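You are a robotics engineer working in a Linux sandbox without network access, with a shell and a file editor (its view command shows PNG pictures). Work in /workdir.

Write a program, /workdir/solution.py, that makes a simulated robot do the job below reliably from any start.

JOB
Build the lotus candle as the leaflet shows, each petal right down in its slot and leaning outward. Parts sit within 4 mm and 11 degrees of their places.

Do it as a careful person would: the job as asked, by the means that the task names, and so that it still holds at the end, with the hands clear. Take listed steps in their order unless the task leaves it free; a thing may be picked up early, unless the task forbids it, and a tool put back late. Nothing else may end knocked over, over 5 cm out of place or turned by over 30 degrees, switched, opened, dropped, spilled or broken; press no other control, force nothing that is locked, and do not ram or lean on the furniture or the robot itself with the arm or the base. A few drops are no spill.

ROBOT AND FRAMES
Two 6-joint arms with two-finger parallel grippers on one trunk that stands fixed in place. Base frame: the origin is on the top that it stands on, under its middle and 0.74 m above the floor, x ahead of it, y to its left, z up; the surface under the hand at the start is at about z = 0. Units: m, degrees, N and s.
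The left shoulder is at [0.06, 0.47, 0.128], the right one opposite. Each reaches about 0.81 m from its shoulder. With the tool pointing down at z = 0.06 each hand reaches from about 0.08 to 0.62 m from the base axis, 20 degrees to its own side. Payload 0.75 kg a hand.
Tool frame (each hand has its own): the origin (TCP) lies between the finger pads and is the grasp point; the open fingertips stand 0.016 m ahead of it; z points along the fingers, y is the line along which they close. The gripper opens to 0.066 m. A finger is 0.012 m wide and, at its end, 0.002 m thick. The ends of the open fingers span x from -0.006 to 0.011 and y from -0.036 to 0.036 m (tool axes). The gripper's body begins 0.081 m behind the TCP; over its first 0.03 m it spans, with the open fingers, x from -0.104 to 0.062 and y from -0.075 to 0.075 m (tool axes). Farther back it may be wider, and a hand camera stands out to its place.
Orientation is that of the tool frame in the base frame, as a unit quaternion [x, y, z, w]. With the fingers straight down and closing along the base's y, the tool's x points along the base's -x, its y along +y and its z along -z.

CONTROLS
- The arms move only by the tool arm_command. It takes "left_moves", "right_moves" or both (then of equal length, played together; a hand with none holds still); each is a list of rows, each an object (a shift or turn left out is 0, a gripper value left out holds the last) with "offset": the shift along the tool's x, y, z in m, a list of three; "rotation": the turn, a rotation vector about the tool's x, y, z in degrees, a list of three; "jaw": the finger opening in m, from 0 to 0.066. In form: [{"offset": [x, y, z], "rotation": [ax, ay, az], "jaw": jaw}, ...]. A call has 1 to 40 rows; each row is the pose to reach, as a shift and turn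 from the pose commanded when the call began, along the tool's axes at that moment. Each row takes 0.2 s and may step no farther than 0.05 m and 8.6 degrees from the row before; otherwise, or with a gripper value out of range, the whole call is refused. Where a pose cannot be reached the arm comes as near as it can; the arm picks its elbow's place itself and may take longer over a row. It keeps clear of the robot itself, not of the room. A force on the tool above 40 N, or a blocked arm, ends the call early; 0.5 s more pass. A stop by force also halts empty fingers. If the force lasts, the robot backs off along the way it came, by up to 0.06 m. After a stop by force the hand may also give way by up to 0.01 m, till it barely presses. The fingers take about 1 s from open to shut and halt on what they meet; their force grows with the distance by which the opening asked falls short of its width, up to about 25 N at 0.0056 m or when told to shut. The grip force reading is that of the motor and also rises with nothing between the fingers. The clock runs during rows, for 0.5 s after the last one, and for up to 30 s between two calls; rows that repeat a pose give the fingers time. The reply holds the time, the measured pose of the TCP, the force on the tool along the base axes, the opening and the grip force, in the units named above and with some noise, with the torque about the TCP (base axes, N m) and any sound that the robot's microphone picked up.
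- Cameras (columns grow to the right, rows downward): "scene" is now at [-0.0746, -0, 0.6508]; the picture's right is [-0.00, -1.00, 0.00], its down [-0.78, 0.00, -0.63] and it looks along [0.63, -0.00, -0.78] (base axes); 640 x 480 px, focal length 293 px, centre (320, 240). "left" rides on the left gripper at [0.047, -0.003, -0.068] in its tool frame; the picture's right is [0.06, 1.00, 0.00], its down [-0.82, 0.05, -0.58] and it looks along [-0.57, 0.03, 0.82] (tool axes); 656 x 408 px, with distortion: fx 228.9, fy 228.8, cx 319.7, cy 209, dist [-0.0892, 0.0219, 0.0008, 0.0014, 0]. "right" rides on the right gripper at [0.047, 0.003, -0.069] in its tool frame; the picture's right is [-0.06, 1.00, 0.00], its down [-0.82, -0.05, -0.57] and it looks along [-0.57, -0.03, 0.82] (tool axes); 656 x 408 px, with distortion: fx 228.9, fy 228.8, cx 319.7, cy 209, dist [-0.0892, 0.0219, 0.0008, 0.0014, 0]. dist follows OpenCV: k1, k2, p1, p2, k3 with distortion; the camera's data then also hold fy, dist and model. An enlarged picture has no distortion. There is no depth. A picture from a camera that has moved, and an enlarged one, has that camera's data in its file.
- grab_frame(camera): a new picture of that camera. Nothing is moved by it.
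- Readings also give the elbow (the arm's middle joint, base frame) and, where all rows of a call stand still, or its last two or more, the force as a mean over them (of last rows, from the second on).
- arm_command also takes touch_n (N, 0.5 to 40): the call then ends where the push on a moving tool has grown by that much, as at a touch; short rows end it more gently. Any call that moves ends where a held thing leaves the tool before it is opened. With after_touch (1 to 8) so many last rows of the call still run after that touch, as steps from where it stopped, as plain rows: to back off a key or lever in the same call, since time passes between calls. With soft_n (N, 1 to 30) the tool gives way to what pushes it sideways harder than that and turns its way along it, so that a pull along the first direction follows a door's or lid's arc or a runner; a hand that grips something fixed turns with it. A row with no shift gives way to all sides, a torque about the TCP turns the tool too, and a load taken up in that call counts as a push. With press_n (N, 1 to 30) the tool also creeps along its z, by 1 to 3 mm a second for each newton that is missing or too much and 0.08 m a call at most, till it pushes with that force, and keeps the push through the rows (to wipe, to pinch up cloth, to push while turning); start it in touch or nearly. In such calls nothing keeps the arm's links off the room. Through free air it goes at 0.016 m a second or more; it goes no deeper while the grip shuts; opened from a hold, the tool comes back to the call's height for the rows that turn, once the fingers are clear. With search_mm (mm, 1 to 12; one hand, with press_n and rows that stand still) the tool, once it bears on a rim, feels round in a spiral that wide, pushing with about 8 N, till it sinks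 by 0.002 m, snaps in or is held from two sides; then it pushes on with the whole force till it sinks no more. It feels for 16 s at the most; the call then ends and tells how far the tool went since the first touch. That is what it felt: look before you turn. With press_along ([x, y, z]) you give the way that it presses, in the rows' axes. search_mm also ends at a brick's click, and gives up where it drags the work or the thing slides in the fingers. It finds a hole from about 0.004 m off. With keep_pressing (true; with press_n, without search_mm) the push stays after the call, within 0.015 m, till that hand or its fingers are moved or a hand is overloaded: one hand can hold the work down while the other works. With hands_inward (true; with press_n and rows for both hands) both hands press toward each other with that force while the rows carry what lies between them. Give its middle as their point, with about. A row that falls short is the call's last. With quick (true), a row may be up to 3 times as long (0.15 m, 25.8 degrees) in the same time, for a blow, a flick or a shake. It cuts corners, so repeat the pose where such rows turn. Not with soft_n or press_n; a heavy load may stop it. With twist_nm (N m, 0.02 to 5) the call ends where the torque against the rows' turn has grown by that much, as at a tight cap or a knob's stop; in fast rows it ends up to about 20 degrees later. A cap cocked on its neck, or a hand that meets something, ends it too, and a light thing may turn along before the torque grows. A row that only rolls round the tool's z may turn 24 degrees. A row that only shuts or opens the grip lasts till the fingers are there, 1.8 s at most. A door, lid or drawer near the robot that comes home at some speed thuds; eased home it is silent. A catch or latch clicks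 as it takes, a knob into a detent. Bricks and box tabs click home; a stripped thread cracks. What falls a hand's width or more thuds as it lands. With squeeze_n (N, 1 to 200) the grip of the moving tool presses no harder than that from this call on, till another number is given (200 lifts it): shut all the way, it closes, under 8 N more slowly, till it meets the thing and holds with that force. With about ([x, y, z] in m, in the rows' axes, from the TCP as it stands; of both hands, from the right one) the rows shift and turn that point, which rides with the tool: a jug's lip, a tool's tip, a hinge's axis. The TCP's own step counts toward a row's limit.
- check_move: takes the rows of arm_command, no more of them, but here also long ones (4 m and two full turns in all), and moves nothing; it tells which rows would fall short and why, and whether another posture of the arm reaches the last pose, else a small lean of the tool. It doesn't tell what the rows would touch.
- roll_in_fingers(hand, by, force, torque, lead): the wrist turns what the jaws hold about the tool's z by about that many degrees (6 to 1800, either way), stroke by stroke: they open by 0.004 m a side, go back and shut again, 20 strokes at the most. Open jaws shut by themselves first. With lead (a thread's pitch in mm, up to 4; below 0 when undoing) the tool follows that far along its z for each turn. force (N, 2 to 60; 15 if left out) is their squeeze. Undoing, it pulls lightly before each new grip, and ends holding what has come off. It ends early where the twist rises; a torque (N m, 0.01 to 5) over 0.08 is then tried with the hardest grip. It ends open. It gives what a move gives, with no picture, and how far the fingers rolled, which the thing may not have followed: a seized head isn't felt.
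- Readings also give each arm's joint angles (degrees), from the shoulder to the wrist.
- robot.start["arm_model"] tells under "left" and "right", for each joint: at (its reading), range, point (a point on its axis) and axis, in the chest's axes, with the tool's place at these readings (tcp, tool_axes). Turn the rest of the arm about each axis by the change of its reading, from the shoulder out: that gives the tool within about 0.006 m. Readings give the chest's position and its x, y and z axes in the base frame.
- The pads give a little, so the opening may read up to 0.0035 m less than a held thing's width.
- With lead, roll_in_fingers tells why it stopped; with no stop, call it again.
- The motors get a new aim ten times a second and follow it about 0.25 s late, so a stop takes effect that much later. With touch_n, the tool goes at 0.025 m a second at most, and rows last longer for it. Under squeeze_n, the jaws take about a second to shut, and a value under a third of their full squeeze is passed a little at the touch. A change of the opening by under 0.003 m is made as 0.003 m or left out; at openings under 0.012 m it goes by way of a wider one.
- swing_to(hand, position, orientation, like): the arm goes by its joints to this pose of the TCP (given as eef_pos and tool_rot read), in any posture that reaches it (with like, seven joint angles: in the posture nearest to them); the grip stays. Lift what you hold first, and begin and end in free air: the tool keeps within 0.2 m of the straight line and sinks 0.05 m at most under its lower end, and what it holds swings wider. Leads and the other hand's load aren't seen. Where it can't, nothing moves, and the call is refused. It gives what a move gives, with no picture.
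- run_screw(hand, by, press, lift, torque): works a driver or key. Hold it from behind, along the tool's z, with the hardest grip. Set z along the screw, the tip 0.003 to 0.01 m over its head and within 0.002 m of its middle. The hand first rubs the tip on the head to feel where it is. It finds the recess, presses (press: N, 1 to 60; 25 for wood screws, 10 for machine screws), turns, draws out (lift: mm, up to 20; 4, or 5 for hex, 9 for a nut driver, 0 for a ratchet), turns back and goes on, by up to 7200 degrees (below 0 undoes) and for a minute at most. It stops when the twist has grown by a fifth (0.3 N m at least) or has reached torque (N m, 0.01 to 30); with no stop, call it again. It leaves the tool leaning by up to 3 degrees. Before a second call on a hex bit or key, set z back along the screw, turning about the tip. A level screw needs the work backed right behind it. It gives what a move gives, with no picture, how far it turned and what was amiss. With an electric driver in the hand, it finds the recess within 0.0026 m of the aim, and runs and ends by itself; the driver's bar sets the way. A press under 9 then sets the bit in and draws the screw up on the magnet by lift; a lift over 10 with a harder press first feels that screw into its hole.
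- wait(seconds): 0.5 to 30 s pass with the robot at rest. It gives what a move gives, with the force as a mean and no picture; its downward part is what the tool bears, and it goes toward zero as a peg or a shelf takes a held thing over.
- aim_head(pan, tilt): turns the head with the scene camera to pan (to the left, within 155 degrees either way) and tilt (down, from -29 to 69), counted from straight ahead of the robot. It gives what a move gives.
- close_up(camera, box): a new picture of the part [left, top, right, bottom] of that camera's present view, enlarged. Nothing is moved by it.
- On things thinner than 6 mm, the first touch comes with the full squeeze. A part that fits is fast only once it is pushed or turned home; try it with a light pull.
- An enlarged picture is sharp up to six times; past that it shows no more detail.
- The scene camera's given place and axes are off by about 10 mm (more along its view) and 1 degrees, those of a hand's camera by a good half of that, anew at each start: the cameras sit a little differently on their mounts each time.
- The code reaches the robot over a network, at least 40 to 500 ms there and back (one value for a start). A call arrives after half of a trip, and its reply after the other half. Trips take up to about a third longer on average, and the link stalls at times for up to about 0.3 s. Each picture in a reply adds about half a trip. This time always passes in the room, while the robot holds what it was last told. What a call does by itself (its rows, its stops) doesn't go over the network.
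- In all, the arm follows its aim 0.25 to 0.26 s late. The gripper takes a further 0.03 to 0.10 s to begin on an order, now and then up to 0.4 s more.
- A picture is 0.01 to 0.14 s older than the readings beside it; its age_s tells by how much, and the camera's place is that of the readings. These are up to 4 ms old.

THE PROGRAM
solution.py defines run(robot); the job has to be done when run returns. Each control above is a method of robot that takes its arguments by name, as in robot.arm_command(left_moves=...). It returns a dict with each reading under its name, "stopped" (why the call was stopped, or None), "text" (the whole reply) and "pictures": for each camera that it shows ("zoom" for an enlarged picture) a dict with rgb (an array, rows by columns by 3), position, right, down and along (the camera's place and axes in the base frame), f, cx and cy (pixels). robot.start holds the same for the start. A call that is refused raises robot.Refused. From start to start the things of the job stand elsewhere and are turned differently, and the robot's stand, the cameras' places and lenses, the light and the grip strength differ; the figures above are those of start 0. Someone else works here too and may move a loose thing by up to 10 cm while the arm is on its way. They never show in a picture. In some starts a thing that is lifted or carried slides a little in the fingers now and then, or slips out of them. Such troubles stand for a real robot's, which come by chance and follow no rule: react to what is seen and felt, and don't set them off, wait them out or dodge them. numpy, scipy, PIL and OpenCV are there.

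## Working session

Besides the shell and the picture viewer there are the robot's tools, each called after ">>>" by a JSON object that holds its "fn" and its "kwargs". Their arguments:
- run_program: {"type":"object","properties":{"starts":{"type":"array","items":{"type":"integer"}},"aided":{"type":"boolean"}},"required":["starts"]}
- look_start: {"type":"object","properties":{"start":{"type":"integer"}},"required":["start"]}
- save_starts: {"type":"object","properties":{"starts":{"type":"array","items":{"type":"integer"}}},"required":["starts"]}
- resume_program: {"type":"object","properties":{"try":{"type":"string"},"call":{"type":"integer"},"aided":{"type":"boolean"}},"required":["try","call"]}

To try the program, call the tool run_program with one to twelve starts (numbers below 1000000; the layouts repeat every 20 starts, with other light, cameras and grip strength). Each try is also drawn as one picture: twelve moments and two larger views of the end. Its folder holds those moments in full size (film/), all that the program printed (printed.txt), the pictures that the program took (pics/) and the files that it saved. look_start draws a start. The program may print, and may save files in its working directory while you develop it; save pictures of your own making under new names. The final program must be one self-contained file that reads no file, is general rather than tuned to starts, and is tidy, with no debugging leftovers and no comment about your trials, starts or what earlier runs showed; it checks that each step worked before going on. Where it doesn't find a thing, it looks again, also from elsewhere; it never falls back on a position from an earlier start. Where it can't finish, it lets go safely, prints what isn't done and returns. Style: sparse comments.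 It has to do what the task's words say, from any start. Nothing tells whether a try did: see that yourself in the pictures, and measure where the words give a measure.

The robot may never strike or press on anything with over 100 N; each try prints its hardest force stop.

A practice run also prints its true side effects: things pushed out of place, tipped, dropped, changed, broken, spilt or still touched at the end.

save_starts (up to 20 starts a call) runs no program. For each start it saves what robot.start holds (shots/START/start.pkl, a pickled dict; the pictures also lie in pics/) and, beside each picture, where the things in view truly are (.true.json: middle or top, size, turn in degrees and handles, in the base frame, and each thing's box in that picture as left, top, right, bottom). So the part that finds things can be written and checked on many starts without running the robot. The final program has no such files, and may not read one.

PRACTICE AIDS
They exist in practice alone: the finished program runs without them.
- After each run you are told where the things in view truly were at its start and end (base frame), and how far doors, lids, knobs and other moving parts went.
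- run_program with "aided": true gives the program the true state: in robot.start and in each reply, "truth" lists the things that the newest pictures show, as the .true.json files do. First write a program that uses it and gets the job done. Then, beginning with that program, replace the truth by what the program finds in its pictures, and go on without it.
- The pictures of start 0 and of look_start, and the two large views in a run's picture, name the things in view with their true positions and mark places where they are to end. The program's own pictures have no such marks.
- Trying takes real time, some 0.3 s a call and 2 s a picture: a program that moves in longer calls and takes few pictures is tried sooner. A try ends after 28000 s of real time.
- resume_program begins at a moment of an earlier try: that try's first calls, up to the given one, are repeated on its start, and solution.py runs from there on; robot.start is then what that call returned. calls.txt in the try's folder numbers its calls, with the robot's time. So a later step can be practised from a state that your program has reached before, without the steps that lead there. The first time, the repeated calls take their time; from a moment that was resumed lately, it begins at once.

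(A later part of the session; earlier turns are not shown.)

View /workdir/v/a.png

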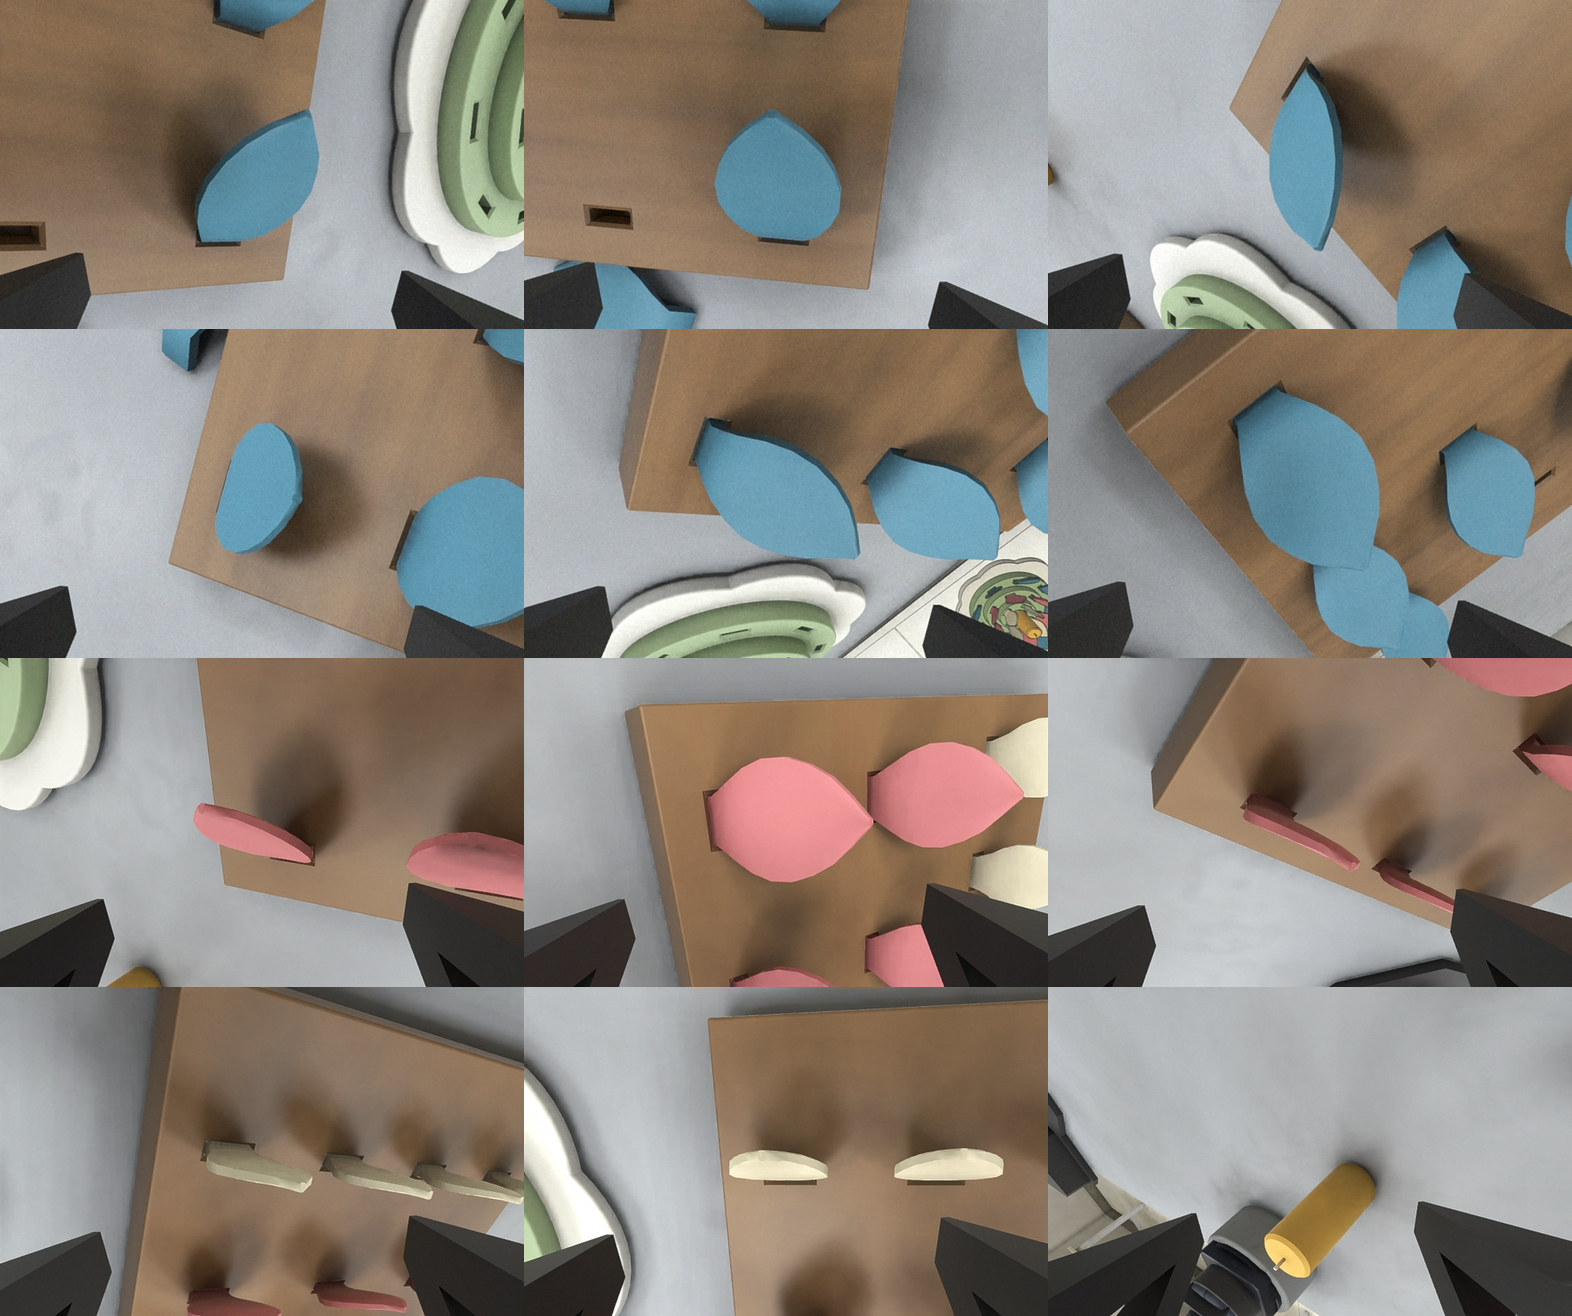

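View /workdir/v/b.png

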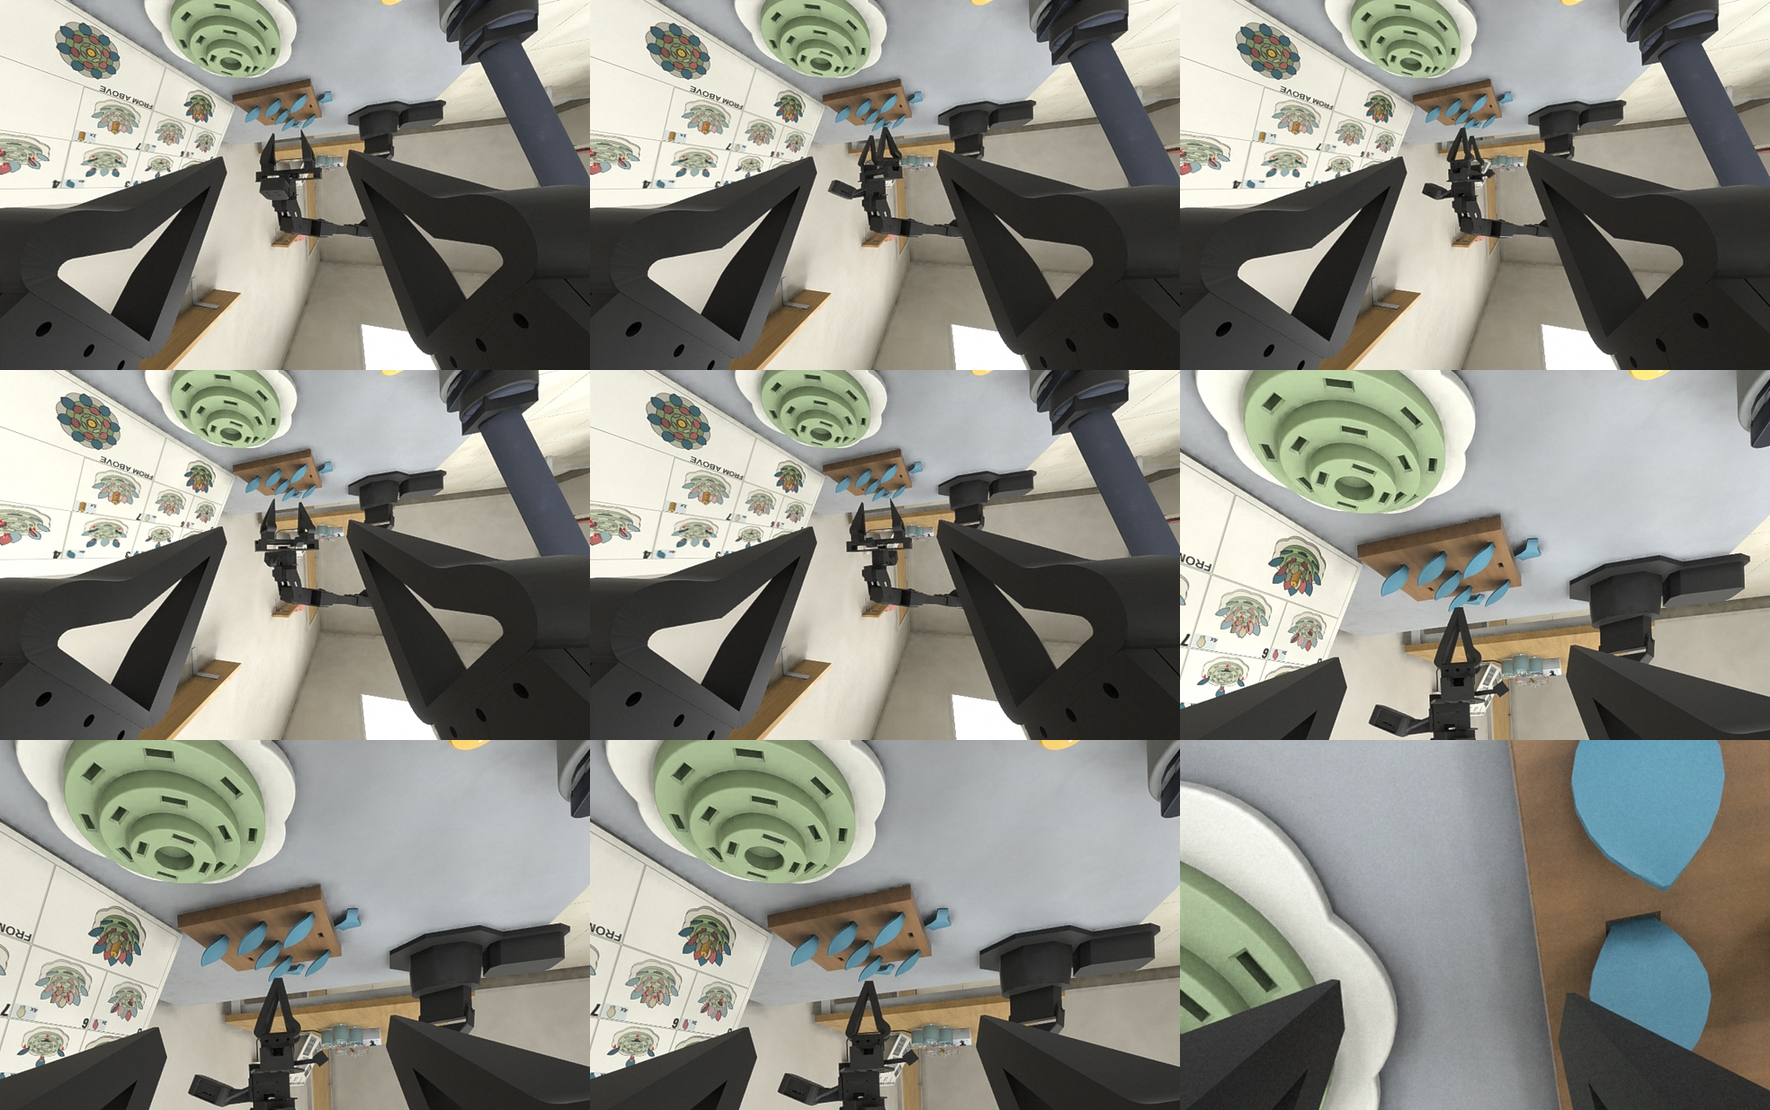

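```bash
cd /workdir && ls src runs | head -80 && wc -l src/*.py
```

```text
runs:
002_start0
003_start0
004_start0
005_start0
005_start5
006_start5
007_start5
008_start5
009_start5
010_start5

src:
arm.py
base.py
calib.py
e1.py
e2.py
e3.py
e4.py
e4run.py
exp2.py
exp_common.py
geo.py
kin.py
view.py
  186 src/arm.py
  116 src/base.py
   60 src/calib.py
   16 src/e1.py
   32 src/e2.py
   17 src/e3.py
   68 src/e4.py
   40 src/e4run.py
   40 src/exp2.py
   34 src/exp_common.py
   93 src/geo.py
   68 src/kin.py
  195 src/view.py
  965 total
```

```bash
cd /workdir && cat src/geo.py src/kin.py src/view.py
```

```text
import math
import time

import cv2
import numpy as np
from scipy import ndimage
from scipy.spatial.transform import Rotation

MM = 1e-3
DEG = math.pi / 180


# ---------------------------------------------------------------- geometry

def shift(x=0.0, y=0.0, z=0.0):
    T = np.eye(4)
    T[:3, 3] = x, y, z
    return T


def turn(axis, angle):
    c, s = math.cos(angle), math.sin(angle)
    i, j = (axis + 1) % 3, (axis + 2) % 3
    T = np.eye(4)
    T[i, i], T[i, j], T[j, i], T[j, j] = c, -s, s, c
    return T


def rx(angle):
    return turn(0, angle)


def ry(angle):
    return turn(1, angle)


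def rz(angle):
    return turn(2, angle)


def inv(T):
    out = np.eye(4)
    out[:3, :3] = T[:3, :3].T
    out[:3, 3] = -T[:3, :3].T @ T[:3, 3]
    return out


def to_pose(v):
    T = np.eye(4)
    T[:3, :3] = cv2.Rodrigues(np.array(v[3:6], float))[0]
    T[:3, 3] = v[:3]
    return T


def to_vector(T):
    return np.r_[T[:3, 3], Rotation.from_matrix(T[:3, :3]).as_rotvec()]


def apply(T, points):
    return np.asarray(points) @ T[:3, :3].T + T[:3, 3]


def moved(T, offset):
    return shift(*offset) @ T


def unit(v):
    return v / np.maximum(np.linalg.norm(v, axis=-1, keepdims=True), 1e-12)


def norm(v):
    return float(np.linalg.norm(v))


def wrap(angle):
    return (angle + math.pi) % (2 * math.pi) - math.pi


def heading(T):
    return math.atan2(T[1, 0] - T[0, 1], T[0, 0] + T[1, 1])


def tilt(T):
    return math.acos(min(1.0, max(-1.0, T[2, 2])))


def gap(A, B):
    v = to_vector(inv(A) @ B)
    return norm(v[:3]), norm(v[3:])


def blend(A, B, share):
    return A @ to_pose(to_vector(inv(A) @ B) * share)


# ---------------------------------------------------------------- kinematics

JOINTS = [0, 1, 3, 4, 5, 6]
FLANGE = ry(90 * DEG)
ELBOW_LEAD = math.atan2(0.05955, 0.3)


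class Kinematics:
    def __init__(self, start, side):
        model = start["arm_model"][side]
        point = np.array(model["point"])
        self.sign = -1 if side == "left" else 1
        self.shoulder = point[1] + [0, 0, start["chest position"][2]]
        self.upper = norm(point[3] - point[1])
        self.fore = norm(point[5] - point[3])
        self.hand = norm(point[5] - model["tcp"])
        self.limits = np.array(model["range"])[JOINTS] * DEG

    def frames(self, q):
        s = self.sign
        waist = shift(*self.shoulder) @ rz(s * q[0])
        upper = waist @ ry(q[1] + ELBOW_LEAD)
        elbow = upper @ shift(z=self.upper) @ ry(q[2] - ELBOW_LEAD - 90 * DEG)
        fore = elbow @ shift(x=self.fore) @ rx(s * q[3])
        wrist = fore @ ry(q[4])
        roll = wrist @ rx(s * q[5])
        return waist, upper, elbow, fore, wrist, roll, roll @ shift(x=self.hand) @ FLANGE

    def forward(self, q):
        return self.frames(q)[-1]

    def axes(self, frames):
        s = self.sign
        return np.array([k * T[:3, i] for T, i, k in zip(frames, (2, 1, 1, 0, 1, 0), (s, 1, 1, s, 1, s))])

    def jacobian(self, q):
        frames = self.frames(q)
        axes = self.axes(frames)
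        arms = frames[-1][:3, 3] - np.array([T[:3, 3] for T in frames[:6]])
        return np.vstack([np.cross(axes, arms).T, axes.T])

    def inverse(self, T, near=None):
        """Joint angles for a tool pose, or None; with near, the wrist roll is not wrapped."""
        w = T[:3, 3] - self.hand * T[:3, 2] - self.shoulder
        azimuth, out, far = math.atan2(w[1], w[0]), math.hypot(w[0], w[1]), norm(w)
        bend = (far ** 2 - self.upper ** 2 - self.fore ** 2) / (2 * self.upper * self.fore)
        if abs(bend) > 0.995:
            return None
        bend = math.acos(bend)
        lean = math.atan2(out, w[2]) - math.atan2(self.fore * math.sin(bend), self.upper + self.fore * math.cos(bend))
        W = (rz(azimuth) @ ry(lean + bend - 90 * DEG)).T[:3, :3] @ T[:3, :3] @ FLANGE[:3, :3].T
        s = self.sign
        q = np.array([s * azimuth, lean - ELBOW_LEAD, bend + ELBOW_LEAD, s * math.atan2(W[1, 0], -W[2, 0]),
                      math.acos(min(1.0, max(-1.0, W[0, 0]))), s * math.atan2(W[0, 1], W[0, 2])])
        if near is not None:
            q[5] = near[5] + wrap(q[5] - near[5])
        return q

    def margin(self, q):
        return -1.0 if q is None else float(np.min(np.minimum(q - self.limits[:, 0], self.limits[:, 1] - q)))

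    def measured(self, reading, side):
        q = np.array(reading[side + "_joint angles"])[JOINTS] * DEG
        miss = np.array(reading[side + "_eef_pos"]) - self.forward(q)[:3, 3]
        J = self.jacobian(q)[:3]
        return q + J.T @ np.linalg.solve(J @ J.T + 0.02 * np.eye(3), miss)


# ---------------------------------------------------------------- pictures

# Hues are log(red / green), log(blue / green) after white balance, with their spreads.
HUES = {
    "blue": ((-0.43, 0.165), (0.13, 0.07)),
    "pink": ((0.49, 0.06), (0.13, 0.07)),
    "white": ((0.04, -0.115), (0.04, 0.05)),
    "green": ((-0.125, -0.22), (0.055, 0.075)),
    "wood": ((0.27, -0.27), (0.08, 0.08)),
    "wax": ((0.25, -0.72), (0.12, 0.2)),
    "grey": ((-0.015, 0.03), (0.04, 0.045)),
}


def given_pose(picture):
    U, _, V = np.linalg.svd(np.c_[picture["right"], picture["down"], picture["along"]])
    T = shift(*picture["position"])
    T[:3, :3] = U @ V
    return T


def hue_of(colours, cast):
    logs = np.log(colours + 4.0)
    return logs[..., 0] - logs[..., 1] - cast[0], logs[..., 2] - logs[..., 1] - cast[1]


def share_of(kind, colours, cast):
    """How likely these colours are of that kind, from 0 to 1."""
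    a, b = hue_of(colours, cast)
    light = colours.mean(-1)
    grain = (3.0 / (light + 4.0)) ** 2
    total, own = 1e-4, 0.0
    for name, ((a0, b0), (sa, sb)) in HUES.items():
        like = np.exp(-0.5 * ((a - a0) ** 2 / (sa * sa + grain) + (b - b0) ** 2 / (sb * sb + grain)))
        if name == "white":
            like = like * np.clip((light - 55.0) / 25.0, 0, 1)
        total = total + like
        if name == kind:
            own = like
    return own / total


class View:
    """An undistorted picture with the camera's pose in the room."""

    def __init__(self, picture, pose, cast, joints=None):
        self.rgb = cv2.GaussianBlur(picture["rgb"].astype(np.float32), (0, 0), 0.8)
        self.f = picture["f"]
        self.centre = np.array([picture["cx"], picture["cy"]]) - 0.5
        self.size = np.array(self.rgb.shape[1::-1])
        self.joints = joints
        self.pose = pose
        self.cast = cast
        self.covered = np.zeros(self.rgb.shape[:2], np.uint8)
        self.shares = {}

    def share(self, kind):
        if kind not in self.shares:
            self.shares[kind] = share_of(kind, self.rgb, self.cast).astype(np.float32)
        return self.shares[kind]

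    def pixels(self, local):
        return local[..., :2] / np.maximum(local[..., 2:], 5 * MM) * self.f + self.centre

    def project(self, points, pose=None):
        T = inv(self.pose)
        return self.pixels(apply(T if pose is None else T @ pose, points))

    def on_level(self, pixels, z):
        rays = np.insert((np.asarray(pixels, float) - self.centre) / self.f, 2, 1.0, axis=-1) @ self.pose[:3, :3].T
        return self.pose[:3, 3] + rays * ((z - self.pose[2, 3]) / np.minimum(rays[..., 2:], -0.05))

    def scale(self, point):
        return self.f / max(apply(inv(self.pose), point)[2], 0.03)

    def read(self, image, pixels, smooth=True):
        grid = np.asarray(pixels, np.float32)
        flat = np.resize(grid, (-(-grid[..., 0].size // 512), 512, 2))
        if not flat.size:
            return np.zeros(grid.shape[:-1] + image.shape[2:], image.dtype)
        got = cv2.remap(image, flat, None, cv2.INTER_LINEAR if smooth else cv2.INTER_NEAREST,
                        borderMode=cv2.BORDER_REPLICATE)
        return got.reshape(-1, *image.shape[2:])[:grid[..., 0].size].reshape(grid.shape[:-1] + image.shape[2:])

    def shows(self, pixels):
        inside = np.all((pixels > 3) & (pixels < self.size - 4), axis=-1)
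        return inside & (self.read(self.covered, pixels, False) == 0)

    def across(self, pose, points, tangents, outward):
        """Pixels of edge points, and the picture's unit normals that point outward there."""
        at = self.project(points, pose)
        along = unit(self.project(points + tangents * 0.1 * MM, pose) - at)
        normals = along[:, ::-1] * [1, -1]
        side = np.sum(normals * (self.project(points + outward * 0.1 * MM, pose) - at), axis=1)
        return at, normals * np.where(side < 0, -1, 1)[:, None]

    def profile(self, image, at, normals, steps):
        return self.read(image, at[:, None] + normals[:, None] * np.asarray(steps)[..., None])


# ---------------------------------------------------------------- fitting models to edges

def search_steps(reach):
    count = int(min(max(reach / 0.5, 3), 24))
    return np.linspace(-reach, reach, 2 * count + 1)


def best_step(response, steps):
    """Place and height of each row's best peak, nearer ones preferred."""
    rows = np.arange(len(response))
    i = np.clip((response * (1 - 0.35 * (steps / steps[-1]) ** 2)).argmax(1), 1, len(steps) - 2)
    i = np.clip(i + (response[rows, i + 1] > response[rows, i]) - (response[rows, i - 1] > response[rows, i]),
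                1, len(steps) - 2)
    a, b, c = response[rows, i - 1], response[rows, i], response[rows, i + 1]
    fine = np.clip(0.5 * (a - c) / np.minimum(a - 2 * b + c, -1e-9), -1, 1)
    return steps[i] + fine * (steps[1] - steps[0]), np.where((b >= a) & (b >= c), b, 0.0)


class Edges:
    """Model points and the picture's edges found for them; weights of 0 mark those not found."""

    def __init__(self, view, points, at, normals, offsets, weights):
        self.view, self.points, self.normals, self.weights = view, points, normals, weights
        self.targets = at + normals * offsets[:, None]

    def linearise(self, pose):
        T = inv(self.view.pose) @ pose
        local = apply(T, self.points)
        miss = np.sum((self.view.pixels(local) - self.targets) * self.normals, axis=1)
        slope = np.c_[self.normals, -np.sum(self.normals * local[:, :2], axis=1) / local[:, 2]]
        slope = (slope * (self.view.f / local[:, 2:])) @ T[:3, :3]
        return miss, np.c_[slope, np.cross(self.points, slope)]


class Prior:
    """Where a thing is expected; the spreads (mm, degrees) hold along the axes of a frame."""

    def __init__(self, pose, mm, degrees, frame=None):
        self.pose = pose
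        self.frame = shift(*pose[:3, 3]) if frame is None else frame
        self.weights = 1 / np.r_[np.ones(3) * mm * MM, np.ones(3) * degrees * DEG]

    def linearise(self, pose):
        miss = to_vector(inv(self.frame) @ pose @ inv(self.pose) @ self.frame)
        A = inv(self.frame) @ pose
        J = np.zeros((6, 6))
        J[:3, :3] = J[3:, 3:] = A[:3, :3]
        J[:3, 3:] = np.cross(A[:3, 3], A[:3, :3].T).T
        return miss * self.weights, J * self.weights[:, None]


class Fit:
    def __init__(self, pose, score, count, information):
        self.pose, self.score, self.count, self.information = pose, score, count, information


def align(model, views, pose, prior, reaches):
    """Draws the model's edges onto those of the views, searching ever less far (mm)."""
    for reach in reaches:
        scales = [view.scale(pose[:3, 3]) * MM for view in views]
        found = [model.match(view, pose, max(reach * scale, 1.5), reach < 0.9) for view, scale in zip(views, scales)]
        for _ in range(3):
            miss, J = prior.linearise(pose)
            H, g = J.T @ J, J.T @ miss
            information, hits = np.zeros((6, 6)), 0.0
            for edges, scale in zip(found, scales):
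                miss, J = edges.linearise(pose)
                width = max(0.3 * reach * scale, 0.5)
                w = edges.weights / (1 + (miss / width) ** 2) / (2 * width) ** 2
                information += J.T @ (J * w[:, None])
                g += J.T @ (miss * w)
                hits += np.sum((edges.weights > 0.2) & (np.abs(miss) < max(0.45 * scale, 1.0)))
            pose = pose @ to_pose(-np.linalg.solve(H + information, g))
    count = sum(len(edges.points) for edges in found)
    return Fit(pose, hits / max(count, 20), count, information)


def slide(model, view, pose, reach):
    """The level shift, within reach (mm), that lays the model's outline best over the picture."""
    at, normals, image = model.outline(view, pose)
    scale = view.scale(pose[:3, 3]) * MM
    step = max(1.0, 0.8 * scale, reach * scale / 30)
    soft = cv2.GaussianBlur(image, (0, 0), step)
    slope = np.dstack([cv2.Sobel(soft, cv2.CV_32F, 1, 0), cv2.Sobel(soft, cv2.CV_32F, 0, 1)]) * step / 8
    line = np.arange(-int(reach * scale / step) - 1, int(reach * scale / step) + 2) * step
    shifts = np.stack(np.meshgrid(line, line), -1).reshape(-1, 2)
    pick = np.linspace(0, len(at) - 1, min(len(at), 120)).astype(int)
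    where = at[pick] + shifts[:, None]
    response = -np.sum(view.read(slope, where) * normals[pick], axis=-1) * view.shows(where)
    score = np.tanh(response * 8).sum(1) / max(len(pick), 1)
    middle = view.project(pose[:3, 3])
    goal = view.on_level(middle + shifts[score.argmax()], pose[2, 3])
    return moved(pose, goal - view.on_level(middle, pose[2, 3])), float(score.max())
```

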